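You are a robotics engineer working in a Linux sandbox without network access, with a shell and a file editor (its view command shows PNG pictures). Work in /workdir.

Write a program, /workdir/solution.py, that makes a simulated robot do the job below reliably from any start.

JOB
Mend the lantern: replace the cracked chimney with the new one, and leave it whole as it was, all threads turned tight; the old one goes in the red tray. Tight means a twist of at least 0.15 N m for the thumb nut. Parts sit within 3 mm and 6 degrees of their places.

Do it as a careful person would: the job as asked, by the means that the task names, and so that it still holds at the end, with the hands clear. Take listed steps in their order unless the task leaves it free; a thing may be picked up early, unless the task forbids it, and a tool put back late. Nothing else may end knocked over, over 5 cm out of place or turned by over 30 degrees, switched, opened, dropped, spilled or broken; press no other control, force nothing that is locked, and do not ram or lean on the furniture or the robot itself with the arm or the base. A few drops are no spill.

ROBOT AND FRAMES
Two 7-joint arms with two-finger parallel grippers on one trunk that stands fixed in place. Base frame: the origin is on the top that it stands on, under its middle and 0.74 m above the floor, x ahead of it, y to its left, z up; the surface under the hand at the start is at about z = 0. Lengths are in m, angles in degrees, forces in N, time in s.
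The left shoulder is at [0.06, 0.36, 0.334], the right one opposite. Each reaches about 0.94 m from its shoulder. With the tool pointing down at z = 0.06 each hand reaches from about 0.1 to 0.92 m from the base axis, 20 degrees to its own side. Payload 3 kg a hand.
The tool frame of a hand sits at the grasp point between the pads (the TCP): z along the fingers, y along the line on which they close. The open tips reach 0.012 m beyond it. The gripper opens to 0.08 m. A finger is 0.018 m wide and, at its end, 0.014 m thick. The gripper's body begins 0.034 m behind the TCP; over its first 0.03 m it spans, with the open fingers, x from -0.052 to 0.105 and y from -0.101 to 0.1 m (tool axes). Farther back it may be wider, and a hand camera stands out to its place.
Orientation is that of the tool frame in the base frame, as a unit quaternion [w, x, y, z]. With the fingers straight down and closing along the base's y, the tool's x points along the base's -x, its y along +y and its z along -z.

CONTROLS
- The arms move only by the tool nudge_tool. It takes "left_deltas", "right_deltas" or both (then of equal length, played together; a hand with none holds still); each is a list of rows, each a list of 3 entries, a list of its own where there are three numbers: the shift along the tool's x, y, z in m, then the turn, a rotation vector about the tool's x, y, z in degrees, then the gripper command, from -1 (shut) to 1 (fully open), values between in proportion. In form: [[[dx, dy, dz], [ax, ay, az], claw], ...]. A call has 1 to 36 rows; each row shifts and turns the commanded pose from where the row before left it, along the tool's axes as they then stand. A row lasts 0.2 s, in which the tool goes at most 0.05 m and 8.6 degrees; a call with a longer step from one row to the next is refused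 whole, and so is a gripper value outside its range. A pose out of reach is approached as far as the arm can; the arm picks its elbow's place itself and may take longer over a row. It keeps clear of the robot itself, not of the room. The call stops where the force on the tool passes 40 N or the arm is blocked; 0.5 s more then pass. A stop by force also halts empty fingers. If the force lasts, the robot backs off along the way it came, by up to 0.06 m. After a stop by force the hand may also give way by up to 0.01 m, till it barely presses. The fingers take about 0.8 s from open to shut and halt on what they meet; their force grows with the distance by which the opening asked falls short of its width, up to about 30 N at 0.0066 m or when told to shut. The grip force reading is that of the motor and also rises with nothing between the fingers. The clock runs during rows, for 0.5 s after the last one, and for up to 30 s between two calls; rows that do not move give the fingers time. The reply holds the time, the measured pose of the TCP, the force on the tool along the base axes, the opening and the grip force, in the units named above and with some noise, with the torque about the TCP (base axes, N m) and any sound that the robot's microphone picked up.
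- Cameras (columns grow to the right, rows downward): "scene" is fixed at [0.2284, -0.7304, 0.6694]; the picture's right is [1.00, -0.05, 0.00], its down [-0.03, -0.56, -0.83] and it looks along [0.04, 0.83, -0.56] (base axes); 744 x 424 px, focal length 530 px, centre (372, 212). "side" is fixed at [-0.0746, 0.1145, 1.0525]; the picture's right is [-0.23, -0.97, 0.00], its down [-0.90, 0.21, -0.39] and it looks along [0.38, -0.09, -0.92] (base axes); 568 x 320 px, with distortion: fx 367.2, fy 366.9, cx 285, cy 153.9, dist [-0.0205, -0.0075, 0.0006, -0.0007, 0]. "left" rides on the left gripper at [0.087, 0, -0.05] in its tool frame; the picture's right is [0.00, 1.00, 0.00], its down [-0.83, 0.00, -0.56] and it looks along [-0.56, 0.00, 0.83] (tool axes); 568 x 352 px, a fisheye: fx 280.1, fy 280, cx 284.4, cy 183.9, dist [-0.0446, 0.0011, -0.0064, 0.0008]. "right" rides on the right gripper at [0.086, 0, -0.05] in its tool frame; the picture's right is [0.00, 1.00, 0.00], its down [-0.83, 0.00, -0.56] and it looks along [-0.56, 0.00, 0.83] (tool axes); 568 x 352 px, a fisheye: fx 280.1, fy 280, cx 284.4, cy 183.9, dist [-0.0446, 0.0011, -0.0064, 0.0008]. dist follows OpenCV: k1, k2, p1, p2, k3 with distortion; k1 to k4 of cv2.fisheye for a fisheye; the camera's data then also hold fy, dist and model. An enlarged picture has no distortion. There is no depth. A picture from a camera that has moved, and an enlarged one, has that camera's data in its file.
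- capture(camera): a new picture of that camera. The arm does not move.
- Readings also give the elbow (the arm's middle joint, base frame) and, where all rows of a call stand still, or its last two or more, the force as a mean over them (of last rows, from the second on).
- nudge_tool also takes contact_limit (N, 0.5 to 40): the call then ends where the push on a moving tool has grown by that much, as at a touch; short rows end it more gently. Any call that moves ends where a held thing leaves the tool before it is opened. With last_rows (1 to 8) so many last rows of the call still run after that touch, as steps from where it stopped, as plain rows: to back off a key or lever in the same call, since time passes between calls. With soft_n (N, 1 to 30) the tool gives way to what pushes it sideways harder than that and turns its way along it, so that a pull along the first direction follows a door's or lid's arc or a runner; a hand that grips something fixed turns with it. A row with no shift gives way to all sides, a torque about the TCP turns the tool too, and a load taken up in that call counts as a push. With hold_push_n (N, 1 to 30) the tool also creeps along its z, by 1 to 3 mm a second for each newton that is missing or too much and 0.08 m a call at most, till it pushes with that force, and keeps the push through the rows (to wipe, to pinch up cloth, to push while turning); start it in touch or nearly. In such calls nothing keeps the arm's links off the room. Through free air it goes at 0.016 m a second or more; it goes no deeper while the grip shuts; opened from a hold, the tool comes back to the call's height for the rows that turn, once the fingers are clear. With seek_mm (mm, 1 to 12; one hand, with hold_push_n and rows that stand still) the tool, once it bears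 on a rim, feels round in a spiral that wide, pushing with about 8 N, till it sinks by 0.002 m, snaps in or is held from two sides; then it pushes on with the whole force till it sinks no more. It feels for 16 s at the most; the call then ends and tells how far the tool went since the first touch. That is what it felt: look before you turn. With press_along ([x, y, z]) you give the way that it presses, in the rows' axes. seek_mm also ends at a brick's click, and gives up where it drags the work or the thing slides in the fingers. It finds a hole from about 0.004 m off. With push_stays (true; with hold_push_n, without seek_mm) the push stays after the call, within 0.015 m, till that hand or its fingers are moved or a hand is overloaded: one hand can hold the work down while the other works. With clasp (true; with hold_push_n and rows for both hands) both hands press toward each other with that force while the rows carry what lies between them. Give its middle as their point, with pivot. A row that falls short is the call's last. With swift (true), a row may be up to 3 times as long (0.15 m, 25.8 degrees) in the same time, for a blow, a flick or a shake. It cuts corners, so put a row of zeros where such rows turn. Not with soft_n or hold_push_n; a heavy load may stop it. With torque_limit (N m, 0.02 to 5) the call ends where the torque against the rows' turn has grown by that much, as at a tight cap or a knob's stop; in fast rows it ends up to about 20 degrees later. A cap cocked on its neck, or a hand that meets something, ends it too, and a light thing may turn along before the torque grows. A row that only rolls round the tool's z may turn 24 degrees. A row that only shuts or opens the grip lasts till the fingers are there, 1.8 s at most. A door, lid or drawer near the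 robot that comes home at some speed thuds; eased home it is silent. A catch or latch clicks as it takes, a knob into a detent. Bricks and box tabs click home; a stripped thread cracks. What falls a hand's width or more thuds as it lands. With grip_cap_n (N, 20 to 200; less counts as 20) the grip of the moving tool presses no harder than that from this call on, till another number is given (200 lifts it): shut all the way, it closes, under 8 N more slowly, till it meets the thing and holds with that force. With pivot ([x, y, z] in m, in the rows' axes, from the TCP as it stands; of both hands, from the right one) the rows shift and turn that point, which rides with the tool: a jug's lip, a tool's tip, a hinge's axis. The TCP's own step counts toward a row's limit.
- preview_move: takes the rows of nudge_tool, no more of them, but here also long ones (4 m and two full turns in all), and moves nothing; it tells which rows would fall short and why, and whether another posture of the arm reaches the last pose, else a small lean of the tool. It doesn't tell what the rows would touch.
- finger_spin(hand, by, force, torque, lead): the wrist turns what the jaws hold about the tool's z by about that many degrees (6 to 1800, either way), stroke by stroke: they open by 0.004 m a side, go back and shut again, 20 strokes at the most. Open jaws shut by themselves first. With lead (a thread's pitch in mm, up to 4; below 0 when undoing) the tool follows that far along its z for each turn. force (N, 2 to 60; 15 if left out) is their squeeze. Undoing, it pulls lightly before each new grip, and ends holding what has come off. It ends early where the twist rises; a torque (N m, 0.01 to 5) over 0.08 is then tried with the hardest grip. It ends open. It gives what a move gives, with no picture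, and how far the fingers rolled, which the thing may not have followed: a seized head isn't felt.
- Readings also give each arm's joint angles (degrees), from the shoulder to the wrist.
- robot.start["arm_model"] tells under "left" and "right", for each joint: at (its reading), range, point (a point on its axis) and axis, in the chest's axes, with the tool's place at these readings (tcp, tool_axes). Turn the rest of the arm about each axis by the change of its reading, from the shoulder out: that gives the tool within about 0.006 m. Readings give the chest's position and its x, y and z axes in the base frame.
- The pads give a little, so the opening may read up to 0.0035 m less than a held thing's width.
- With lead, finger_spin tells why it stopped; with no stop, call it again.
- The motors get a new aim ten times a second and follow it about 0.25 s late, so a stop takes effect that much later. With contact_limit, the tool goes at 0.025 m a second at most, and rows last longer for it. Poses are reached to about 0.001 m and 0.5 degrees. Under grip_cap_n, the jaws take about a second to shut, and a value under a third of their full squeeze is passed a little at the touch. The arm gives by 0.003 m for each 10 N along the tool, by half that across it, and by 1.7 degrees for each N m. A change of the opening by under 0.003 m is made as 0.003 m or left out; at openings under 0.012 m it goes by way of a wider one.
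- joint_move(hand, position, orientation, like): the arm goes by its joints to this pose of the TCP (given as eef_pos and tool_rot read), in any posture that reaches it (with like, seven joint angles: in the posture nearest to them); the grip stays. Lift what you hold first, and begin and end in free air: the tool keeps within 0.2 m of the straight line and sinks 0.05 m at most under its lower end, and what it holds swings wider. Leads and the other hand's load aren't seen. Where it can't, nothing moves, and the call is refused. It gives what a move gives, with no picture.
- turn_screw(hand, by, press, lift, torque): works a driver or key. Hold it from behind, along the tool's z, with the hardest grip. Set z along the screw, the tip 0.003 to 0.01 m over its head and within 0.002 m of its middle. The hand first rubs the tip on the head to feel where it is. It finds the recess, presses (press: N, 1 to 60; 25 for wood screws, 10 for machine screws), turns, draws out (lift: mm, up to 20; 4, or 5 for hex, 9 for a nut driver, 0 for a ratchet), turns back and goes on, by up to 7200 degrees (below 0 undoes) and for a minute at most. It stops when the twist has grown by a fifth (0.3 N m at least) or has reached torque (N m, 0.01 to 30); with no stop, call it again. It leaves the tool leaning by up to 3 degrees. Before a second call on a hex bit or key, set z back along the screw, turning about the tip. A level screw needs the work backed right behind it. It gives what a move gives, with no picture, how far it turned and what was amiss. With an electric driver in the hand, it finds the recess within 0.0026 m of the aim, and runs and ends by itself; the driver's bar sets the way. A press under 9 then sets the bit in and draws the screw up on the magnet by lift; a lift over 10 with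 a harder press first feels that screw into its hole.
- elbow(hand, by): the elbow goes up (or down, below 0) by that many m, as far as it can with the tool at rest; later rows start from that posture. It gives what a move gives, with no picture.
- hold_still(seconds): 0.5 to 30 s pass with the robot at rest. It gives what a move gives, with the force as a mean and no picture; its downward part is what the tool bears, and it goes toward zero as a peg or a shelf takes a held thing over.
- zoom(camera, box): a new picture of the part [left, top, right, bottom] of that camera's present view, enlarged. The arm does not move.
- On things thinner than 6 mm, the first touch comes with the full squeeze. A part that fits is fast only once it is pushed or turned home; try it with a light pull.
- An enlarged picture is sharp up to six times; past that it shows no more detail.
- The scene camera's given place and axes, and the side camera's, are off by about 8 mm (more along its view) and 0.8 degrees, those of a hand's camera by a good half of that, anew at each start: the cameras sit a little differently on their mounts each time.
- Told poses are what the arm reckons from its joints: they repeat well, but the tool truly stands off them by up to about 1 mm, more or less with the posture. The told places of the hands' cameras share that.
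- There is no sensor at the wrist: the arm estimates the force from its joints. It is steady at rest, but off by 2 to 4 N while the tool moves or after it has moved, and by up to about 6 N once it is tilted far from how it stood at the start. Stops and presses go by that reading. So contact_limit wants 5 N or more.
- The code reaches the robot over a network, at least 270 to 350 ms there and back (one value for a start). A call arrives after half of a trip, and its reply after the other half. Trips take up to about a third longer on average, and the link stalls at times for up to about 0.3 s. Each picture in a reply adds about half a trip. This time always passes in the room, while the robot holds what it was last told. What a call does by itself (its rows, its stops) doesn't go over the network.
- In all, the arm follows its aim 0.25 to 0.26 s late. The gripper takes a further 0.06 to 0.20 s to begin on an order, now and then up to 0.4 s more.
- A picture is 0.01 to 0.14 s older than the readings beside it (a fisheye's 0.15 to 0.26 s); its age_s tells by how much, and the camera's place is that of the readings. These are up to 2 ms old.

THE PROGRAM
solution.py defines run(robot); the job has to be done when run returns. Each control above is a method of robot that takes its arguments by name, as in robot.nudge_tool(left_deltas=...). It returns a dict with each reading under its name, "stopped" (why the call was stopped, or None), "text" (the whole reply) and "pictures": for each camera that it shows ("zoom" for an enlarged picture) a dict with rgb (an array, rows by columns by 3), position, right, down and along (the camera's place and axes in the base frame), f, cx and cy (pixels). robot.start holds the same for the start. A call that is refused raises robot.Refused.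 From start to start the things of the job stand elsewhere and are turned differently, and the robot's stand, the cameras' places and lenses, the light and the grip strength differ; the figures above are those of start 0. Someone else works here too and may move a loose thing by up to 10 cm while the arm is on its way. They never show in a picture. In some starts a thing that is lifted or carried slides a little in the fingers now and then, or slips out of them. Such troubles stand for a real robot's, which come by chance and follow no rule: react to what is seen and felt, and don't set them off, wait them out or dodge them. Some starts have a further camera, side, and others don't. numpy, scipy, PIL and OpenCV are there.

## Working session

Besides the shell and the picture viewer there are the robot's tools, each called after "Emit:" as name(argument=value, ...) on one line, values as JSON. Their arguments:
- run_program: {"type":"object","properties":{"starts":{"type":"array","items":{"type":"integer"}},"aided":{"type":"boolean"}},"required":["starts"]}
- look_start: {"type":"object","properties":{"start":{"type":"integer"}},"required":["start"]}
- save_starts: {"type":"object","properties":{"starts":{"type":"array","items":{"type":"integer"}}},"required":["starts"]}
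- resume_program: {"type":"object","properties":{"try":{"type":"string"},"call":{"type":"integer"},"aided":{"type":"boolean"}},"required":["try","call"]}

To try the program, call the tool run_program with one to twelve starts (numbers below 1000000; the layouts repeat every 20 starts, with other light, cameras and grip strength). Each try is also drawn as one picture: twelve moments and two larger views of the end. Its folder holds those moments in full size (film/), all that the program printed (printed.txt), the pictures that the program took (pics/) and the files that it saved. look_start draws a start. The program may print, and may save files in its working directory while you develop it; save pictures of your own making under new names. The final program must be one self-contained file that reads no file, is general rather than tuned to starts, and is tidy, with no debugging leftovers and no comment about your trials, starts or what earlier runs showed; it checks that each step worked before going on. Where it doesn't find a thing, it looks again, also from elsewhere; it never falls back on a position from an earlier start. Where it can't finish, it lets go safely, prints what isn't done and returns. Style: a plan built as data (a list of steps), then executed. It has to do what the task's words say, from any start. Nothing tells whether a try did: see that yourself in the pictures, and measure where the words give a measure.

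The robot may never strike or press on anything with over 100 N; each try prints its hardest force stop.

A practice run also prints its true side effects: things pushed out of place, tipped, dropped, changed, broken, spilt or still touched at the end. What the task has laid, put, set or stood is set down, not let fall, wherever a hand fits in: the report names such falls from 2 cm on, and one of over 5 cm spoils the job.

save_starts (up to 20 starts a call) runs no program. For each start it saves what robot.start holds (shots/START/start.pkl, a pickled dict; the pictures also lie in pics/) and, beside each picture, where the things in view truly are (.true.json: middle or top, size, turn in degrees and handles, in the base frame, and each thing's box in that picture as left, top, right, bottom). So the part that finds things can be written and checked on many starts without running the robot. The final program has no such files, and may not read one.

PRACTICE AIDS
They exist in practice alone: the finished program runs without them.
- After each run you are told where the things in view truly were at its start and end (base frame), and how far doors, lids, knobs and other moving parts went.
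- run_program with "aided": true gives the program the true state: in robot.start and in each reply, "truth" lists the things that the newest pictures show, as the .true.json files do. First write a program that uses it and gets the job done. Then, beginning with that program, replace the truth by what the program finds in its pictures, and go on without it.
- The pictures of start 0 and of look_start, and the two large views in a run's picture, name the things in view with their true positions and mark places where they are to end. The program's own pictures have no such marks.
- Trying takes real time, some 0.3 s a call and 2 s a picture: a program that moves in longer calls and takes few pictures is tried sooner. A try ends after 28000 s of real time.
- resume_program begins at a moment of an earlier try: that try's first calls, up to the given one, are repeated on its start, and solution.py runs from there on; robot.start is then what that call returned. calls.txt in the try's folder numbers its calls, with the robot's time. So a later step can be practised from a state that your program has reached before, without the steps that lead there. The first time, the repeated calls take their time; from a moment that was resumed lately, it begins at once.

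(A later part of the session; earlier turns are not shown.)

```bash
cd /workdir && cat src/d_fit.py src/e_table.py
```

```text
# ---------------------------------------------------------------- fitting outlines

Match = namedtuple("Match", "view points pixels normals weights scale")
Fit = namedtuple("Fit", "pose quality matches")


def outline_in(view, shape, pose):
    """The shape's outline as this camera sees it: points on the part, their pixels and normals."""
    points, tangents = shape((view.eye - pose[:3]) @ axes_of(pose))
    pixels = view.project(placed(pose, points))
    along = view.project(placed(pose, points + 0.1 * MM * tangents)) - pixels
    along /= np.linalg.norm(along, axis=1, keepdims=True) + 1e-12
    return points, pixels, along[:, ::-1] * [1, -1]


def search(views, shape, pose, cell, reach, rise=0.0, turn=0.0):
    """The pose within reach (sideways), rise and turn of the given one that best follows the edges."""
    def steps(span, step):
        count = int(round(span / step))
        return np.arange(-count, count + 1) * step

    def agreement(view, grain, turned):
        points, _, normals = outline_in(view, shape, turned)
        nx, ny = normals[::2].T
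        seen = sample(grain, view.project(placed(turned, points[::2]) + shifts[:, None]))
        return (seen[..., 0] * (nx * nx - ny * ny) + seen[..., 1] * 2 * nx * ny).mean(1)

    grains = [view.grain(max(1.0, 0.5 * cell * view.scale(pose[:3]))) for view in views]
    shifts = np.array(list(itertools.product(steps(reach, cell), steps(reach, cell), steps(rise, cell))))
    turns = [pose + [0, 0, 0, yaw, 0, 0] for yaw in steps(turn, np.degrees(cell / 0.07))]
    scores = np.array([sum(agreement(*pair, turned) for pair in zip(views, grains)) for turned in turns])
    best_turn, best_shift = np.unravel_index(scores.argmax(), scores.shape)
    return turns[best_turn] + np.r_[shifts[best_shift], 0, 0, 0]


def match_edges(view, shape, pose, reach):
    """Pairs each point of the outline with the clearest edge within reach of it."""
    points, pixels, normals = outline_in(view, shape, pose)
    scale = view.scale(placed(pose, points.mean(0)))
    step = max(reach * scale / 5, 0.6)
    offsets = np.arange(-7, 8) * step
    tones = sample(view.smooth(max(0.8, step)), pixels[:, None] + offsets[:, None] * normals[:, None])
    edge = np.linalg.norm(tones[:, 2:] - tones[:, :-2], axis=-1)
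    before, here, after = edge[:, :-2], edge[:, 1:-1], edge[:, 2:]
    merit = here * ((here >= before) & (here > after)) * np.exp(-0.5 * (np.arange(-5, 6) / 3.0) ** 2)
    pick = np.arange(len(points)), merit.argmax(1)
    fine = 0.5 * (before[pick] - after[pick]) / np.minimum(before[pick] - 2 * here[pick] + after[pick], -1e-6)
    found = pixels + ((pick[1] - 5 + np.clip(fine, -1, 1)) * step)[:, None] * normals
    weights = ramp(here[pick], 0.02, 0.12) * (merit[pick] > 0) * view.shows(pixels, 7 * step)
    return Match(view, points, found, normals, weights, scale)


def misfits(matches, pose):
    """How far (m) each matched edge lies from the outline."""
    return np.concatenate([((m.view.project(placed(pose, m.points)) - m.pixels) * m.normals).sum(1) / m.scale
                           for m in matches])


def least_squares(residuals, weights, guess, prior, spread, tolerances):
    """Robust Gauss-Newton; each unknown is held to its prior by its spread, or fixed if that is 0."""
    free = np.flatnonzero(spread)
    x = np.array(guess, float)
    for tolerance in tolerances:
        r = residuals(x)
        slopes = np.column_stack([(residuals(x + 1e-3 * spread * (np.arange(len(x)) == i)) - r) / 1e-3 for i in free])
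        w = weights / (1 + (r / tolerance) ** 2) ** 2 / max(2 * tolerance, 0.4 * MM) ** 2
        normal = slopes.T @ (slopes * w[:, None]) + np.eye(len(free))
        x[free] -= spread[free] * np.linalg.solve(normal, slopes.T @ (w * r) + (x - prior)[free] / spread[free])
    return x


def quality_of(matches, pose, tolerance):
    """The share of the outline that lies on an edge, for the direction in which it is least."""
    shares = []
    for m in matches:
        on_edge = m.weights * (np.abs(misfits([m], pose)) < max(tolerance, 0.8 / m.scale))
        counted = m.normals * np.where(m.view.shows(m.pixels), 1.0, 0.5)[:, None]
        ratio = np.linalg.solve(counted.T @ counted, m.normals.T @ (m.normals * on_edge[:, None]))
        shares.append(np.linalg.eigvals(ratio).real.min())
    return min(shares)


def fit(views, shape, pose, spread, reaches):
    """Draws the shape's outline onto the edges of the views, looking less far each round."""
    prior = pose
    for reach in reaches:
        matches = [match_edges(view, shape, pose, reach) for view in views]
        pose = least_squares(lambda p: misfits(matches, p), np.concatenate([m.weights for m in matches]),
                             pose, prior, np.asarray(spread, float), [0.8 * reach, 0.5 * reach, 0.5 * reach])
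    return Fit(pose, quality_of(matches, pose, 0.5 * reaches[-1]), matches)


def measure(views, shape, guess, cell, reach, rise=0.0, turn=0.0, lean=0.0):
    """The best fit of a shape within reach, rise (m), turn and lean (degrees) of a guess."""
    start = search(views, shape, guess, cell, reach, rise, turn)
    return fit(views, shape, start, [reach, reach, rise, turn, lean, lean], np.geomspace(1.5 * cell, 0.7 * MM, 4))


def fit_mount(matches, pose, mount):
    """The camera's true place on the hand, from several views of a part that stood level at a known height."""
    def residuals(x):
        for m in matches:
            m.view.set_mount(x[6:])
        return misfits(matches, x[:6])

    spread = np.array([0.05, 0.05, 0.7 * MM, 10, 0.15, 0.15, 6 * MM, 6 * MM, 6 * MM, 0.7, 0.7, 0.7])
    weights = np.concatenate([m.weights for m in matches])
    x = least_squares(residuals, weights, np.r_[pose, mount], np.r_[pose, np.zeros(6)], spread,
                      np.array([20, 5, 2, 1, 0.5, 0.4, 0.4, 0.4]) * MM)
    residuals(x)
    return x[:6], x[6:]


# ---------------------------------------------------------------- searching by colour

def flattened(view, image, xs, ys, z):
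    """The image as it falls on the level plane at height z; 0 where the picture ends."""
    points = np.stack(np.broadcast_arrays(xs[:, None], ys[None], z), -1)
    pixels = view.project(points)
    return sample(image, pixels) * view.shows(pixels)


def stencil(patch, yaw, cell):
    """Weights that give 1 on the patch's colour with none of it around, and 0 on an even area."""
    span = np.arange(-int(0.145 / cell), int(0.145 / cell) + 1) * cell
    c, s, _ = heading(yaw)
    distance = patch.distance(c * span[:, None] + s * span, c * span - s * span[:, None])
    inside = ramp(distance, cell / 2, -cell / 2)
    around = (distance > cell) * (distance < patch.margin)
    return (inside / inside.sum() - around / around.sum()).astype(np.float32)


def scan(views, kind, z, middle, reach, count=3):
    """The likeliest poses of a kind of thing that stands at height z within reach of the middle."""
    cell = 2.5 * MM
    xs, ys = (np.arange(c - r - 0.1, c + r + 0.1, cell) for c, r in zip(middle[:2], np.broadcast_to(reach, 2)))
    yaws = np.arange(0, max(kind.period, 1), 10)
    stencils = [[stencil(patch, yaw, cell) for patch in kind.patches] for yaw in yaws]
    scores = []
    for view in views:
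        flats = [flattened(view, view.colour(p.colour), xs, ys, z + p.z) for p in kind.patches]
        scores.append([np.mean([cv2.filter2D(f, -1, s, borderType=cv2.BORDER_CONSTANT)
                                for f, s in zip(flats, turned)], 0) for turned in stencils])
    scores = np.clip(scores, 0, None)
    if len(views) > 1:
        scores = ndimage.maximum_filter(scores, (1, 1, 7, 7)) + 0.2 * scores
    scores = scores.mean(0)
    border = int(0.1 / cell)
    open_to = np.pad(np.ones((len(xs) - 2 * border, len(ys) - 2 * border), bool), border)
    found = []
    for _ in range(count):
        k, i, j = np.unravel_index((scores * open_to).argmax(), scores.shape)
        found.append((pose_at((xs[i], ys[j]), z, yaws[k]), scores[k, i, j]))
        open_to &= np.hypot(xs[:, None] - xs[i], ys - ys[j]) > 0.05
    return found


# ---------------------------------------------------------------- room on the table

class Table:
    """A map of the table: where a camera sees the wood, nothing stands in its line of sight.

    The things that the job moves about are passed to its methods as others.
    """

    CELL = 0.01
    XS, YS = np.arange(-0.1, 1.0, CELL), np.arange(-0.8, 0.8, CELL)

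    def __init__(self, views):
        def shown(z, *colours):
            flats = [flattened(view, view.colour(colour), self.XS, self.YS, z) for view in views for colour in colours]
            return ndimage.binary_opening(np.max(flats, 0) > 0.5, iterations=2)

        def distance_from(cells):
            return ndimage.distance_transform_edt(~cells) * self.CELL

        bare = shown(0.0, "wood")
        hidden = ~bare & ~shown(0.09, "wood", "red")
        solid = ndimage.binary_propagation(ndimage.binary_erosion(hidden, iterations=5, border_value=1), mask=hidden)
        overhanging = ~shown(0.18, "wood", "red") & (distance_from(solid) < 0.06)
        self.from_edge, self.from_tall = distance_from(~bare), distance_from(solid | overhanging)
        self.cells = np.stack(np.broadcast_arrays(self.XS[:, None], self.YS, 0.0), -1)

    def give_up(self, spot):
        """Marks a spot that turned out not to be bare."""
        self.from_edge = np.minimum(self.from_edge, apart(self.cells, spot) - 0.03)

    def room(self, points, others):
        """How far each point is from anything tall."""
        index = np.moveaxis(points - self.cells[0, 0], -1, 0)[:2] / self.CELL
        gaps = [apart(points, thing.pose) - thing.kind.radius for thing in others if thing.kind is not NUT]
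        return np.min([ndimage.map_coordinates(self.from_tall, index, order=1), *gaps], 0)

    def hand_room(self, points, yaws, others):
        """The gap between anything tall and the gripper's two ends, its camera and its front."""
        corners = ((0, 0.02), (90, 0.07), (180, 0.07), (270, 0.07))
        return np.min([self.room(points + out * heading(yaws + turn), others) for turn, out in corners], 0) - 0.04

    def free_spot(self, arm, radius, others, near):
        """A bare spot with room for a thing, the hand and the wrist: the room to spare, the spot, the hand's yaw."""
        back = (arm.shoulder - self.cells) * [1, 1, 0]
        reach = np.linalg.norm(back, axis=-1) + 1e-6
        turns = np.arange(-90, 91, 15)[:, None, None]
        yaws = arm.easy_yaw(self.cells) + turns
        limits = [self.from_edge - radius - 0.03, reach - 0.3, 0.73 - reach,
                  self.cells[..., 0] - 0.18, self.cells[..., 1] * arm.side + 0.15,
                  *(apart(self.cells, thing.pose) - thing.kind.radius - radius - 0.05 for thing in others),
                  *(self.room(self.cells + back * (length / reach)[..., None], others) - 0.06 for length in (0.1, 0.17))]
        spare = np.minimum(np.min(limits, 0), self.hand_room(self.cells, yaws, others))
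        merit = np.minimum(spare, 0.05) - 0.03 * apart(self.cells, near) - 5e-5 * abs(turns)
        best = np.unravel_index(merit.argmax(), merit.shape)
        return spare[best], self.cells[best[1:]], yaws[best]
```

```bash
cd /workdir && cat src/f_arm.py
```

```text
# ---------------------------------------------------------------- the arms
# A hand always points straight down. Its yaw is the way its camera faces, counted on without wrapping.

SIDES = {"left": 1, "right": -1}
CLEAR_Z = 0.29   # above everything on the table
TIPS = 0.012     # how far the finger tips reach below the TCP


def pointing_down(yaw):
    return Rotation.from_euler("z", yaw, degrees=True).as_matrix() @ np.diag([-1.0, 1.0, -1.0])


def claw_for(opening):
    return round(opening / 0.04 - 1, 3)


def pause(claw, count=1):
    return [[[0, 0, 0], [0, 0, 0], claw]] * count


def roll(by, count, claw, lead=0.0):
    """Rows that roll the tool clockwise, seen from above, and lower it by lead on the way."""
    turn = [0, 0, round(by / count, 1)]
    return [[[0, 0, lead], turn, claw]] + [[[0, 0, 0], turn, claw]] * (count - 1)


def after(position, axes, row):
    return position + axes @ row[0], axes @ Rotation.from_rotvec(row[1], degrees=True).as_matrix()


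class Arm:
    def __init__(self, robot, hand):
        self.robot, self.hand, self.side = robot, hand, SIDES[hand]
        self.shoulder = np.array([0.06, 0.36 * self.side, 0.334])
        self.yaw, self.claw = 0.0, 1.0
        self.read(robot.start)
        self.aim_where_it_is()
        self.first_picture = robot.start["pictures"][hand], self.tcp, self.axes
        self.mount = np.zeros(6)
        self.load = None   # the thing in the fingers
        self.hold = None   # its pose from the TCP, with x along the hand's yaw

    def read(self, reply):
        w, x, y, z = reply[self.hand + "_tool_rot"]
        self.tcp, self.axes = np.array(reply[self.hand + "_eef_pos"]), Rotation.from_quat([x, y, z, w]).as_matrix()
        self.opening = reply[self.hand + "_finger_gap"]
        self.twist = reply[self.hand + "_wrist_torque"][2]

    def true_yaw(self):
        return self.yaw + wrapped(bearing(-self.axes[:, 0]) - self.yaw)

    def aim_where_it_is(self):
        self.aim, self.aim_axes, self.yaw = self.tcp, self.axes, self.true_yaw()

    def easy_yaw(self, place):
        """The yaw at which the wrist is in the middle of its range."""
        return bearing(place[..., :3] - self.shoulder) - 45 * self.side

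    def yaw_at(self, place, yaw):
        """The same yaw, within the wrist's range."""
        return self.easy_yaw(place) + wrapped(yaw - self.easy_yaw(place))

    def within_reach(self, place, z):
        """The point over a place at height z, or as high as the arm gets there."""
        out = apart(place, self.shoulder) - 0.088
        return at(place, min(z, self.shoulder[2] - 0.21 + np.sqrt(max(0.705**2 - out**2, 0.01))))

    # Moving

    def play(self, rows, **options):
        """Runs the rows; gives the reason if they were stopped."""
        for first in range(0, len(rows), 36):
            batch = rows[first:first + 36]
            reply = self.robot.nudge_tool(**{self.hand + "_deltas": batch}, **options)
            self.read(reply)
            self.claw = batch[-1][2]
            if reply["stopped"]:
                self.aim_where_it_is()
                return reply["stopped"]
            for row in batch:
                self.aim, self.aim_axes = after(self.aim, self.aim_axes, row)
                self.yaw += wrapped(bearing(-self.aim_axes[:, 0]) - self.yaw)
        return None

    def do(self, rows, **options):
        stop = self.play(rows, **options)
        require(stop is None, f"the {self.hand} arm was stopped: {stop}")

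    def rows_to(self, target, yaw, step):
        lean = Rotation.from_matrix(pointing_down(self.yaw).T @ self.aim_axes).as_rotvec(degrees=True)
        count = int(max(np.linalg.norm(target - self.aim) / step, (abs(yaw - self.yaw) + np.linalg.norm(lean)) / 8)) + 1
        rows, position, axes = [], self.aim, self.aim_axes
        for share in np.arange(1, count + 1) / count:
            wanted = (pointing_down(self.yaw + share * (yaw - self.yaw))
                      @ Rotation.from_rotvec((1 - share) * lean, degrees=True).as_matrix())
            shift = (self.aim + share * (target - self.aim) - position) @ axes
            turn = Rotation.from_matrix(axes.T @ wanted).as_rotvec(degrees=True)
            rows.append([shift.round(4).tolist(), turn.round(1).tolist(), self.claw])
            position, axes = after(position, axes, rows[-1])
        return rows

    def go(self, target, yaw=None, step=0.04):
        self.do(self.rows_to(target, self.yaw if yaw is None else yaw, step))
        slant = np.degrees(Rotation.from_matrix(self.axes.T @ self.aim_axes).magnitude())
        if np.linalg.norm(self.tcp - self.aim) > 4 * MM or slant > 1.5:
            self.aim_where_it_is()

    def settle(self, target, yaw=None, within=0.5 * MM):
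        """Goes to a point close by and takes out what friction in the joints leaves of the way."""
        yaw = self.yaw if yaw is None else yaw
        for _ in range(6):
            miss, twist = target - self.tcp, yaw - self.true_yaw()
            if np.linalg.norm(miss * [1, 1, 0.5]) < within and abs(twist) < 0.7:
                return
            gain = 1.0 if np.linalg.norm(miss) > 2 * MM else 0.7
            self.go(self.aim + gain * miss, yaw if abs(twist) >= 0.7 else self.yaw, step=0.01)
        require(np.linalg.norm(target - self.tcp) < 2.5 * MM, f"the {self.hand} hand does not get to its place")

    def turn(self, by):
        """Rolls the hand clockwise, seen from above."""
        self.do(roll(by, int(abs(by) / 23) + 1, self.claw))

    def clear_z(self):
        return CLEAR_Z + (-self.hold[2] if self.load else TIPS)

    def rise(self, z=None):
        target = self.within_reach(self.aim, self.clear_z() if z is None else z)
        if target[2] > self.aim[2] + MM:
            self.go(target)

    def travel(self, place, yaw, z=0.0):
        """Rises and crosses to a place, above everything."""
        self.rise()
        self.go(self.within_reach(place, max(z, self.clear_z())), self.yaw_at(place, yaw))

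    def go_home(self):
        home = np.array([0.4, 0.4 * self.side, 0.45])
        if np.linalg.norm(self.tcp - home) > 0.01:
            self.travel(home, -90 * self.side, home[2])

    def descend(self, z):
        """Goes down to z; it ends softly at anything in the way."""
        target = at(self.aim, z)
        if z > self.clear_z() - 0.025:
            return self.go(target)
        for _ in range(2):
            stop = self.play(self.rows_to(target, self.yaw, 0.01), contact_limit=9)
            if stop is None:
                return
        raise Trouble(f"the {self.hand} hand is kept from going down: {stop}")

    def touch_down(self, z):
        """Lowers the load till its underside rests, no deeper than z; gives the height where it did."""
        target = at(self.aim, z - self.hold[2] - 4 * MM)
        require(self.play(self.rows_to(target, self.yaw, 2 * MM), contact_limit=5), "nothing bears the load")
        self.check_load()
        return self.load_pose()[2]

    # Holding

    def open(self, opening):
        self.load = None
        if self.claw != claw_for(opening):
            self.do(pause(claw_for(opening)))

    def shut_on(self, thing):
        grip = thing.kind.grip
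        self.do(pause(-1), grip_cap_n=grip.squeeze)
        require(self.is_on(thing), f"the fingers did not close on the {thing.name}")
        self.load = thing
        self.note_load(thing.pose)

    def is_on(self, thing):
        return abs(self.opening - thing.kind.grip.width) < 1.5 * MM + 0.04 * thing.kind.grip.width

    def check_load(self):
        if self.load:
            require(self.is_on(self.load), f"the {self.load.name} has left the fingers")

    def spin(self, by, torque):
        """Turns the nut between the fingers on, up to a twist; tells whether the twist got there."""
        reply = self.robot.finger_spin(hand=self.hand, by=by, torque=torque, lead=1)
        self.read(reply)
        self.aim_where_it_is()
        self.claw = claw_for(self.opening)
        return "rose to the torque" in reply["text"]

    def note_load(self, pose):
        yaw = self.true_yaw()
        self.hold = np.r_[(pose[:3] - self.tcp) @ axes_of(pose_at(pose, 0, yaw)), pose[3] - yaw, pose[4:]]

    def load_pose(self):
        yaw = self.true_yaw()
        return np.r_[placed(np.r_[self.tcp, yaw, 0, 0], self.hold[:3]), self.hold[3] + yaw, self.hold[4:]]

    def tcp_for(self, place, yaw):
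        """Where the TCP has to be, at this yaw, for the load's underside to be at a place."""
        return placed(np.r_[place[:3], yaw, 0, 0], -self.hold[:3])

    # Looking

    def look(self):
        return View(self.robot.capture(camera=self.hand)["pictures"][self.hand], self.mount)

    def camera(self):
        picture, tcp, axes = self.first_picture
        turn = self.axes @ axes.T
        moved = {key: turn @ picture[key] for key in ("right", "down", "along")}
        return Camera({**picture, **moved, "position": self.tcp + turn @ (picture["position"] - tcp)}, self.mount)

    def zoom(self, shape, pose, margin):
        """An enlarged view of where the shape should be, with a margin (m) around it."""
        camera = self.camera()
        pixels = outline_in(camera, shape, pose)[1]
        half = np.ptp(pixels, axis=0).max() / 2 + margin * camera.scale(pose[:3])
        half = int(np.clip(half, 50, camera.size.min() / 2 - 1))
        x, y = np.clip((pixels.min(0) + pixels.max(0)) / 2, half, camera.size - half).astype(int).tolist()
        reply = self.robot.zoom(camera=self.hand, box=[x - half, y - half, x + half, y + half])
        return View(reply["pictures"]["zoom"], self.mount)
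```

```bash
cd /workdir && cat src/g_job.py src/h_plan.py
```

```text
# ---------------------------------------------------------------- finding and handling things

LIKELY = 0.2     # the least colour score worth a closer look
SURE = 0.3       # the least share of an outline that has to lie on edges
TRAY_Z = 0.005   # the floor of either tray
# Where the left hand looks at the whole table from (x, y, z, yaw); the right one mirrors it.
OUTLOOKS = [(0.4, 0.4, 0.45, -90), (0.28, 0.32, 0.48, -35), (0.55, 0.36, 0.42, -125)]


class Thing:
    """A thing of the job, with the pose where it was last known to be."""

    def __init__(self, name, kind):
        self.name, self.kind, self.pose = name, kind, None


class Bench:
    """The two arms and the things between them."""

    def __init__(self, robot):
        self.robot = robot
        self.arms = {hand: Arm(robot, hand) for hand in SIDES}
        self.lantern, self.hood, self.tray = Thing("lantern", LANTERN), Thing("hood", HOOD), Thing("red tray", TRAY)
        self.old, self.new = Thing("cracked chimney", CHIMNEY), Thing("new chimney", CHIMNEY)
        self.nuts = {hand: Thing(f"{hand} hand's nut", NUT) for hand in SIDES}
        self.outlooks = itertools.cycle(OUTLOOKS)
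        self.table = None

    def others(self, thing):
        """The things that stand around, apart from this one."""
        things = [self.lantern, self.hood, self.tray, self.old, self.new, *self.nuts.values()]
        return [other for other in things if other is not thing and other.pose is not None]

    def use(self, arm):
        """Gets the other arm out of this one's way."""
        for other in self.arms.values():
            if other is not arm:
                other.go_home()
        return arm

    def arm_for(self, thing):
        """The arm with the shortest and clearest way to a thing."""
        def effort(arm):
            way = np.linspace(thing.pose[:3], arm.shoulder, 10)[:5]
            return apart(thing.pose, arm.shoulder) - min(self.table.room(way, []).min(), 0.1)

        holding = [arm for arm in self.arms.values() if arm.load is thing]
        return self.use(min(holding or self.arms.values(), key=effort))

    def roomy_yaw(self, arm, thing, place, yaws):
        """The first of the yaws that is easy on the wrist and leaves the gripper room at a place."""
        yaws = arm.yaw_at(place, np.array(yaws, float))
        others = [other for other in self.others(thing) if apart(other.pose, place) > 0.04]
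        room = np.minimum(self.table.hand_room(place[:3], yaws, others), 0.04)
        strain = ramp(abs(yaws - arm.easy_yaw(place)), 120, 150)
        return yaws[np.argmax(room - strain - 1e-3 * np.arange(len(yaws)))]

    def any_yaw(self, arm, thing, place, turn=0):
        fan = np.array([0, 20, -20, 40, -40, 60, -60, 80, -80, 100, -100])
        return self.roomy_yaw(arm, thing, place, arm.easy_yaw(place) + turn + fan)

    # Finding

    def overview(self):
        """Pictures of the whole table, from both hands and the fixed cameras."""
        x, y, z, yaw = next(self.outlooks)
        for arm in self.arms.values():
            arm.travel(np.array([x, y * arm.side, 0]), yaw * arm.side, z)
        fixed = [name for name in self.robot.start["pictures"] if name not in SIDES]
        return ([arm.look() for arm in self.arms.values()]
                + [View(self.robot.capture(camera=name)["pictures"][name]) for name in fixed])

    def sightings(self, views, thing, z, middle=(0.48, 0.0), reach=(0.42, 0.58)):
        """The likely poses of a thing, best first, leaving out where its twin stands."""
        twins = [other.pose for other in self.others(thing) if other.kind is thing.kind]
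        poses = [pose for pose, score in scan(views, thing.kind, z, middle, reach)
                 if score > LIKELY and all(apart(pose, twin) > thing.kind.radius for twin in twins)]
        for pose in poses:
            if thing.pose is not None:
                pose[3] = thing.pose[3] + wrapped(pose[3] - thing.pose[3], thing.kind.period or 1e-6)
        return poses

    def leads(self, arm, thing):
        """Where to look for a thing and from which side: where it was, then all over the table."""
        for turn in (0, 0, 70, -70):
            yield thing.pose, turn
        poses = self.sightings(self.overview(), thing, thing.pose[2])
        self.use(arm)
        yield from itertools.product(poses, (0, 70))

    def find(self, arm, thing):
        """Finds a thing afresh and leaves the hand above it."""
        for lead, turn in self.leads(arm, thing):
            arm.travel(lead, arm.easy_yaw(lead) + turn, lead[2] + thing.kind.standoff + 0.09)
            for guess in self.sightings([arm.look()], thing, lead[2], lead, 0.14)[:2]:
                try:
                    thing.pose = self.look_closely(arm, thing, guess, turn)
                    return thing.pose
                except Trouble:
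                    arm.check_load()
        raise Trouble(f"the {thing.name} is not to be found")

    def look_closely(self, arm, thing, guess, turn):
        kind = thing.kind
        if kind.shape is None:
            return guess
        arm.travel(guess, self.any_yaw(arm, thing, guess, turn))
        arm.descend(guess[2] + kind.standoff)
        return self.sight(arm, thing.name, kind.shape, guess, kind.cell, 6 * kind.cell, 2 * kind.cell, 8 * bool(kind.period))

    def sight(self, arm, name, shape, guess, cell, reach, rise=0.0, turn=0.0, lean=0.0, swing=0):
        """Measures a pose in an enlarged picture, or in two with a swing of the wrist between them."""
        views = [arm.zoom(shape, guess, reach + 5 * MM)]
        if swing:
            arm.turn(swing)
            views.append(arm.zoom(shape, guess, reach + 5 * MM))
        found = measure(views, shape, guess, cell, reach, rise, turn, lean)
        require(found.quality > SURE, f"the {name} is not seen where it should be")
        return found.pose

    def sight_again(self, arm, thing, **options):
        """Measures a thing that should not have moved by much."""
        kind = thing.kind
        thing.pose = self.sight(arm, thing.name, kind.shape, thing.pose, kind.cell, 4 * kind.cell, 2 * kind.cell,
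                                3 * bool(kind.period), **options)
        return thing.pose

    def sight_load(self, arm):
        """Measures how the load hangs in the fingers."""
        arm.check_load()
        kind = arm.load.kind
        arm.note_load(self.sight(arm, arm.load.name, kind.grip.shape, arm.load_pose(), kind.cell, 4 * kind.cell,
                                 4 * kind.cell, 3 * bool(kind.period), 2 * bool(kind.period)))

    # Handling

    def pick(self, arm, thing, yaw):
        """Takes up a thing that the hand stands above."""
        grip = thing.kind.grip
        arm.open(grip.opening)
        arm.go(at(thing.pose, arm.aim[2]), arm.yaw_at(thing.pose, yaw))
        arm.descend(thing.pose[2] + grip.z)
        before = thing.pose
        pose = self.sight_again(arm, thing)
        arm.settle(at(pose, pose[2] + grip.z), arm.yaw + pose[3] - before[3])
        arm.shut_on(thing)
        arm.go(arm.aim + 0.025 * UP, step=5 * MM)
        arm.check_load()

    def set_down(self, arm, place, yaw, over=0.01, within=2 * MM):
        """Lowers the load onto a place below the hand, starting from a height over it, and keeps hold of it."""
        above, yaw = place[:3] + over * UP, arm.yaw_at(place, yaw)
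        arm.go(at(arm.tcp_for(above, yaw), arm.aim[2]), yaw)
        arm.descend(arm.tcp_for(above, yaw)[2])
        arm.settle(arm.tcp_for(above, yaw), yaw, within)
        height = arm.touch_down(place[2]) - place[2]
        require(abs(height) < 3 * MM, f"the {arm.load.name} rests {height / MM:.0f} mm off its height")

    def release(self, arm, z):
        """Lets go of the load where it rests at height z, and sees that it stays there."""
        thing, pose = arm.load, arm.load_pose()
        thing.pose = pose_at(pose, z, pose[3])
        arm.open(thing.kind.grip.opening)
        arm.go(at(arm.aim, z + thing.kind.standoff), step=0.015)
        self.sight_again(arm, thing)

    def park(self, arm):
        """Sets the load down on a bare spot of the table."""
        thing = arm.load
        _, spot, yaw = self.table.free_spot(arm, thing.kind.radius, self.others(thing), self.lantern.pose)
        arm.travel(spot, yaw)
        self.sight_load(arm)
        try:
            self.set_down(arm, spot, yaw)
        except Trouble:
            self.table.give_up(spot)
            raise
        self.release(arm, 0.0)

    def recover(self):
        """Brings the hands up into the clear after a step went wrong."""
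        for arm in self.arms.values():
            if arm.load and not arm.is_on(arm.load):
                thing, last = arm.load, arm.load_pose()
                if apart(last, thing.pose) > 0.02:
                    thing.pose = pose_at(last, 0.0, last[3])
                arm.load = None
            if not arm.load and arm.claw == -1:
                arm.open(min(arm.opening + 0.012, 0.08))
            arm.rise()


# ---------------------------------------------------------------- the steps of the job

ON, OFF = 1, -1   # the ways to turn a nut
SWING = 90        # a stroke's angle, to either side of the lantern's length
LEAD = 0.25 * MM  # how far a nut goes in a stroke
TIGHT = 0.2       # the twist (N m) that the nuts are turned to


def stroke(way):
    """Rows that take hold of a nut, turn it and let go."""
    return (pause(-1) + roll(way * SWING, 5, -1, way * 0.2 * MM) + pause(-1, 2) + pause(claw_for(NUT.grip.opening)))


def stroke_back(way):
    claw = claw_for(NUT.grip.opening)
    return roll(-way * SWING, 4, claw) + pause(claw, 2)


class Job(Bench):
    """Each step starts from what is seen and held, so that it can be tried again."""

    def __init__(self, robot):
        super().__init__(robot)
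        self.hood_arm = None

    def outward(self, arm):
        """The bearing from the lantern's middle to the stud that this arm works on."""
        return arm.yaw_at(self.lantern.pose, self.lantern.pose[3] + 90 + 90 * arm.side)

    def seat(self, arm):
        return pose_at(self.lantern.pose[:3] + STUD_X * heading(self.outward(arm)), NUT_Z)

    def survey(self):
        views = self.overview()
        for thing, z in ((self.lantern, HOOD_Z), (self.tray, 0.0), (self.new, TRAY_Z)):
            poses = [pose for pose in self.sightings(views, thing, z)
                     if all(apart(pose, other.pose) > 0.1 for other in self.others(thing))]
            require(poses, f"the {thing.name} is not in sight")
            thing.pose = poses[0]
        self.table = Table(views + [View(picture) for picture in self.robot.start["pictures"].values()])
        left, right = (self.arms[hand].easy_yaw(self.lantern.pose) for hand in ("left", "right"))
        easiest = (right + left + 180) / 2
        self.lantern.pose[3] = easiest + wrapped(self.lantern.pose[3] - easiest, 180)

    def calibrate(self, hand):
        """Finds how the hand's camera sits, by looking at the lantern's hood from all round."""
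        arm = self.use(self.arms[hand])
        arm.open(NUT.grip.opening)
        arm.mount = np.zeros(6)
        self.lantern.pose[2] = HOOD_Z
        pose, matches = self.find(arm, self.lantern), []
        for turn, z, aside in ((0, 0.29, 0), (90, 0.29, 0), (45, 0.36, 0.05), (-90, 0.29, 0), (-45, 0.27, 0)):
            yaw = arm.easy_yaw(pose) + turn
            arm.go(at(pose[:3] + aside * heading(yaw + 90), z), yaw)
            view = arm.zoom(hood_shape, pose, 0.02)
            matches += measure([view], hood_shape, pose, LANTERN.cell, 0.018, 0.01, 3, 1).matches
            pose, arm.mount = fit_mount(matches, pose_at(pose, HOOD_Z, pose[3]), arm.mount)
        require(quality_of(matches, pose, 0.6 * MM) > SURE, "the views of the lantern do not agree")
        self.lantern.pose = pose_at(pose, HOOD_Z, pose[3])

    # The nuts

    def centre_on(self, arm, nut, way, z=None):
        """From the end of a stroke: sees the nut from two sides and puts the fingers around it for the next one."""
        pose = self.sight_again(arm, nut, swing=-way * SWING)
        target = at(pose, pose[2] + NUT.grip.z)
        if arm.aim[2] > target[2] + 5 * MM:
            arm.go(at(target, arm.aim[2]))
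            arm.descend(target[2])
        arm.settle(target)
        return pose[2]

    def meet_nut(self, arm, nut, way):
        """Puts the open fingers around a nut that is on its stud."""
        arm.open(NUT.grip.opening)
        self.find(arm, self.lantern)
        seat = self.seat(arm)
        arm.go(at(seat, arm.aim[2]), self.outward(arm) - way * SWING / 2)
        arm.descend(NUT_Z + 0.042)
        nut.pose = self.sight(arm, nut.name, nut_shape, seat + [0, 0, 3 * MM, 0, 0, 0], NUT.cell, 3 * MM, 4 * MM)
        return self.centre_on(arm, nut, way)

    def turn_nut(self, arm, nut, way):
        """Two strokes; gives the nut's height after them."""
        arm.do(stroke(way) + stroke_back(way) + stroke(way), grip_cap_n=NUT.grip.squeeze)
        nut.pose[2] -= 2 * way * LEAD
        return self.centre_on(arm, nut, way)

    def is_on_stud(self, arm, nut):
        return nut.pose is None or nut.pose[2] > HOOD_Z

    def unscrew(self, hand):
        arm, nut = self.use(self.arms[hand]), self.nuts[hand]
        if not arm.load and self.is_on_stud(arm, nut):
            heights = [self.meet_nut(arm, nut, OFF)]
            while len(heights) < 3 or heights[-1] < NUT_Z + 5 * MM or heights[-1] - heights[-3] > 2 * LEAD:
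                require(len(heights) < 20, f"the {nut.name} does not come up")
                heights.append(self.turn_nut(arm, nut, OFF))
            arm.shut_on(nut)
            arm.go(arm.aim + 0.025 * UP, step=3 * MM)
            self.sight(arm, "bare stud", stud_shape, self.seat_under(nut), 0.5 * MM, 2 * MM)
        if arm.load:
            self.park(arm)
        else:
            self.find(arm, nut)

    def seat_under(self, nut):
        return pose_at(nut.pose, NUT_Z)

    def start_nut(self, hand):
        arm, nut = self.use(self.arms[hand]), self.nuts[hand]
        if not arm.load and self.is_on_stud(arm, nut):
            self.meet_nut(arm, nut, ON)
            return
        if not arm.load:
            self.find(arm, nut)
            self.pick(arm, nut, arm.yaw)
        self.find(arm, self.lantern)
        self.sight_load(arm)
        seat = self.seat(arm)
        arm.go(at(seat, arm.aim[2]), self.outward(arm) - SWING / 2)
        arm.descend(STUD_Z + 0.022 - arm.hold[2])
        seat = self.sight(arm, "stud", stud_shape, seat, 0.5 * MM, 2.5 * MM, swing=-SWING)
        self.set_down(arm, at(seat, STUD_Z - 0.5 * MM), arm.yaw, 3 * MM, 0.4 * MM)
        nut.pose, arm.load = pose_at(seat, STUD_Z - MM), None
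        arm.do(stroke(ON))
        self.centre_on(arm, nut, ON)

    def screw_down(self, hand):
        arm, nut = self.use(self.arms[hand]), self.nuts[hand]
        height = nut.pose[2] if arm.tcp[2] < STUD_Z + 0.02 else self.meet_nut(arm, nut, ON)
        for _ in range(20):
            if height < NUT_Z + 5 * LEAD:
                return
            height = self.turn_nut(arm, nut, ON)
        raise Trouble(f"the {nut.name} does not go down")

    def tighten(self, hand):
        arm, nut = self.use(self.arms[hand]), self.nuts[hand]
        if arm.tcp[2] > STUD_Z + 0.02:
            self.meet_nut(arm, nut, ON)
        for _ in range(12):
            start = arm.yaw
            risen = arm.spin(70, TIGHT)
            arm.open(NUT.grip.opening)
            arm.go(arm.aim, start - SWING)
            height = self.centre_on(arm, nut, ON)
            if risen:
                require(height < NUT_Z + MM, f"the {nut.name} binds above its seat")
                return
        raise Trouble(f"the {nut.name} does not get tight")

    # The hood

    def take_off_hood(self):
        hood, lantern = self.hood, self.lantern
        if self.hood_arm is None:
            self.hood_arm = max(self.arms.values(), key=lambda arm: self.table.free_spot(
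                arm, HOOD.radius, self.others(hood), lantern.pose)[0])
        arm = self.use(self.hood_arm)
        if not arm.load and (hood.pose is None or hood.pose[2] > COLLAR_Z):
            lantern.kind, lantern.pose[2] = LANTERN, HOOD_Z
            hood.pose = self.find(arm, lantern).copy()
            self.pick(arm, hood, self.outward(arm))
        lantern.kind, lantern.pose[2] = FOOT, 0.0
        if arm.load:
            self.park(arm)
        else:
            self.find(arm, hood)

    def put_on_hood(self):
        arm, hood, lantern = self.use(self.hood_arm), self.hood, self.lantern
        if arm.load:
            self.park(arm)
        if hood.pose[2] < COLLAR_Z:
            self.find(arm, lantern)
            foot = self.sight_again(arm, lantern, swing=SWING)
            self.find(arm, hood)
            self.pick(arm, hood, hood.pose[3] + 90 + 90 * arm.side)
            arm.travel(foot, self.outward(arm))
            self.sight_load(arm)
            self.set_down(arm, at(foot, HOOD_Z), foot[3] - arm.hold[3], 0.015, 0.4 * MM)
            self.sight(arm, "foot", foot_end_shape, foot, MM, 2 * MM)
            lantern.kind, lantern.pose[2] = LANTERN, HOOD_Z
            self.release(arm, HOOD_Z)
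        self.find(arm, lantern)
        pose = self.sight_again(arm, lantern, lean=2, swing=SWING)
        require(abs(pose[2] - HOOD_Z) < 2 * MM and tilt_of(pose) < 1.5, "the hood does not lie flat")
        hood.pose = None

    # The chimneys

    def between_posts(self, arm, chimney):
        """A yaw at which the fingers miss the lantern's posts and the camera looks past them."""
        return self.roomy_yaw(arm, chimney, self.lantern.pose, self.outward(arm) + np.array([35, -35, 145, -145]))

    def discard_chimney(self):
        old = self.old
        arm = self.arm_for(old if any(arm.load for arm in self.arms.values()) else self.tray)
        if not arm.load:
            if old.pose is None or old.pose[2] > GLASS_Z - 5 * MM:
                old.pose = pose_at(self.find(arm, self.lantern), GLASS_Z)
                arm.go(at(old.pose, arm.aim[2]), self.between_posts(arm, old))
                arm.descend(GLASS_Z + CHIMNEY.standoff)
                self.sight_again(arm, old)
            else:
                self.find(arm, old)
            self.pick(arm, old, arm.yaw)
        tray = self.find(arm, self.tray)
        self.sight_load(arm)
        arm.travel(tray, self.any_yaw(arm, old, tray))
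        arm.descend(0.06 - arm.hold[2])
        close = self.sightings([arm.look()], self.tray, 0.0, tray, 0.03)
        require(close and apart(close[0], tray) < 0.015, "the red tray has moved")
        self.set_down(arm, at(tray, TRAY_Z), arm.yaw)
        self.release(arm, TRAY_Z)

    def fit_chimney(self):
        new = self.new
        arm = self.arm_for(new)
        if arm.load or new.pose[2] < GLASS_Z - 5 * MM:
            if not arm.load:
                self.find(arm, new)
                self.pick(arm, new, arm.yaw)
            self.find(arm, self.lantern)
            arm.go(arm.aim, self.between_posts(arm, new))
            foot = self.sight_again(arm, self.lantern)
            self.sight_load(arm)
            self.set_down(arm, at(foot, GLASS_Z), arm.yaw, 0.015, 0.5 * MM)
            self.release(arm, GLASS_Z)
        foot = self.find(arm, self.lantern)
        new.pose = pose_at(foot, GLASS_Z)
        pose = self.sight_again(arm, new)
        require(apart(pose, foot) < 3 * MM and abs(pose[2] - GLASS_Z) < 2.5 * MM, "the new chimney is not seated")

    def clear_away(self):
        for arm in self.arms.values():
            arm.go_home()

    def let_go(self):
        """Sets down whatever is held and draws the hands back."""
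        for arm in self.arms.values():
            for _ in range(3):
                try:
                    self.recover()
                    if arm.load:
                        self.park(self.use(arm))
                    arm.go_home()
                    break
                except (Trouble, self.robot.Refused):
                    continue


# ---------------------------------------------------------------- the plan

Step = namedtuple("Step", "words action arguments", defaults=[()])
ATTEMPTS = 5

PLAN = [
    Step("find the lantern, the new chimney and the red tray", Job.survey),
    Step("calibrate the left hand's camera", Job.calibrate, ["left"]),
    Step("unscrew the first thumb nut and lay it aside", Job.unscrew, ["left"]),
    Step("calibrate the right hand's camera", Job.calibrate, ["right"]),
    Step("unscrew the second thumb nut and lay it aside", Job.unscrew, ["right"]),
    Step("take off the hood and lay it aside", Job.take_off_hood),
    Step("stand the cracked chimney in the red tray", Job.discard_chimney),
    Step("seat the new chimney in the lantern", Job.fit_chimney),
    Step("put the hood back on", Job.put_on_hood),
    Step("start the first thumb nut on its stud", Job.start_nut, ["left"]),
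    Step("screw the first thumb nut down", Job.screw_down, ["left"]),
    Step("turn the first thumb nut tight", Job.tighten, ["left"]),
    Step("start the second thumb nut on its stud", Job.start_nut, ["right"]),
    Step("screw the second thumb nut down", Job.screw_down, ["right"]),
    Step("turn the second thumb nut tight", Job.tighten, ["right"]),
    Step("take the hands clear", Job.clear_away),
]


def attempt(job, step):
    """Does a step, trying again from the clear where it goes wrong; tells whether it worked."""
    for count in range(ATTEMPTS):
        try:
            if count:
                job.recover()
            step.action(job, *step.arguments)
            return True
        except (Trouble, job.robot.Refused) as trouble:
            print(f"{step.words}: {trouble}")
    return False


def run(robot):
    job = Job(robot)
    for index, step in enumerate(PLAN):
        if not attempt(job, step):
            job.let_go()
            print("Not done: " + "; ".join(rest.words for rest in PLAN[index:]) + ".")
            return
    print("The lantern is mended.")
```

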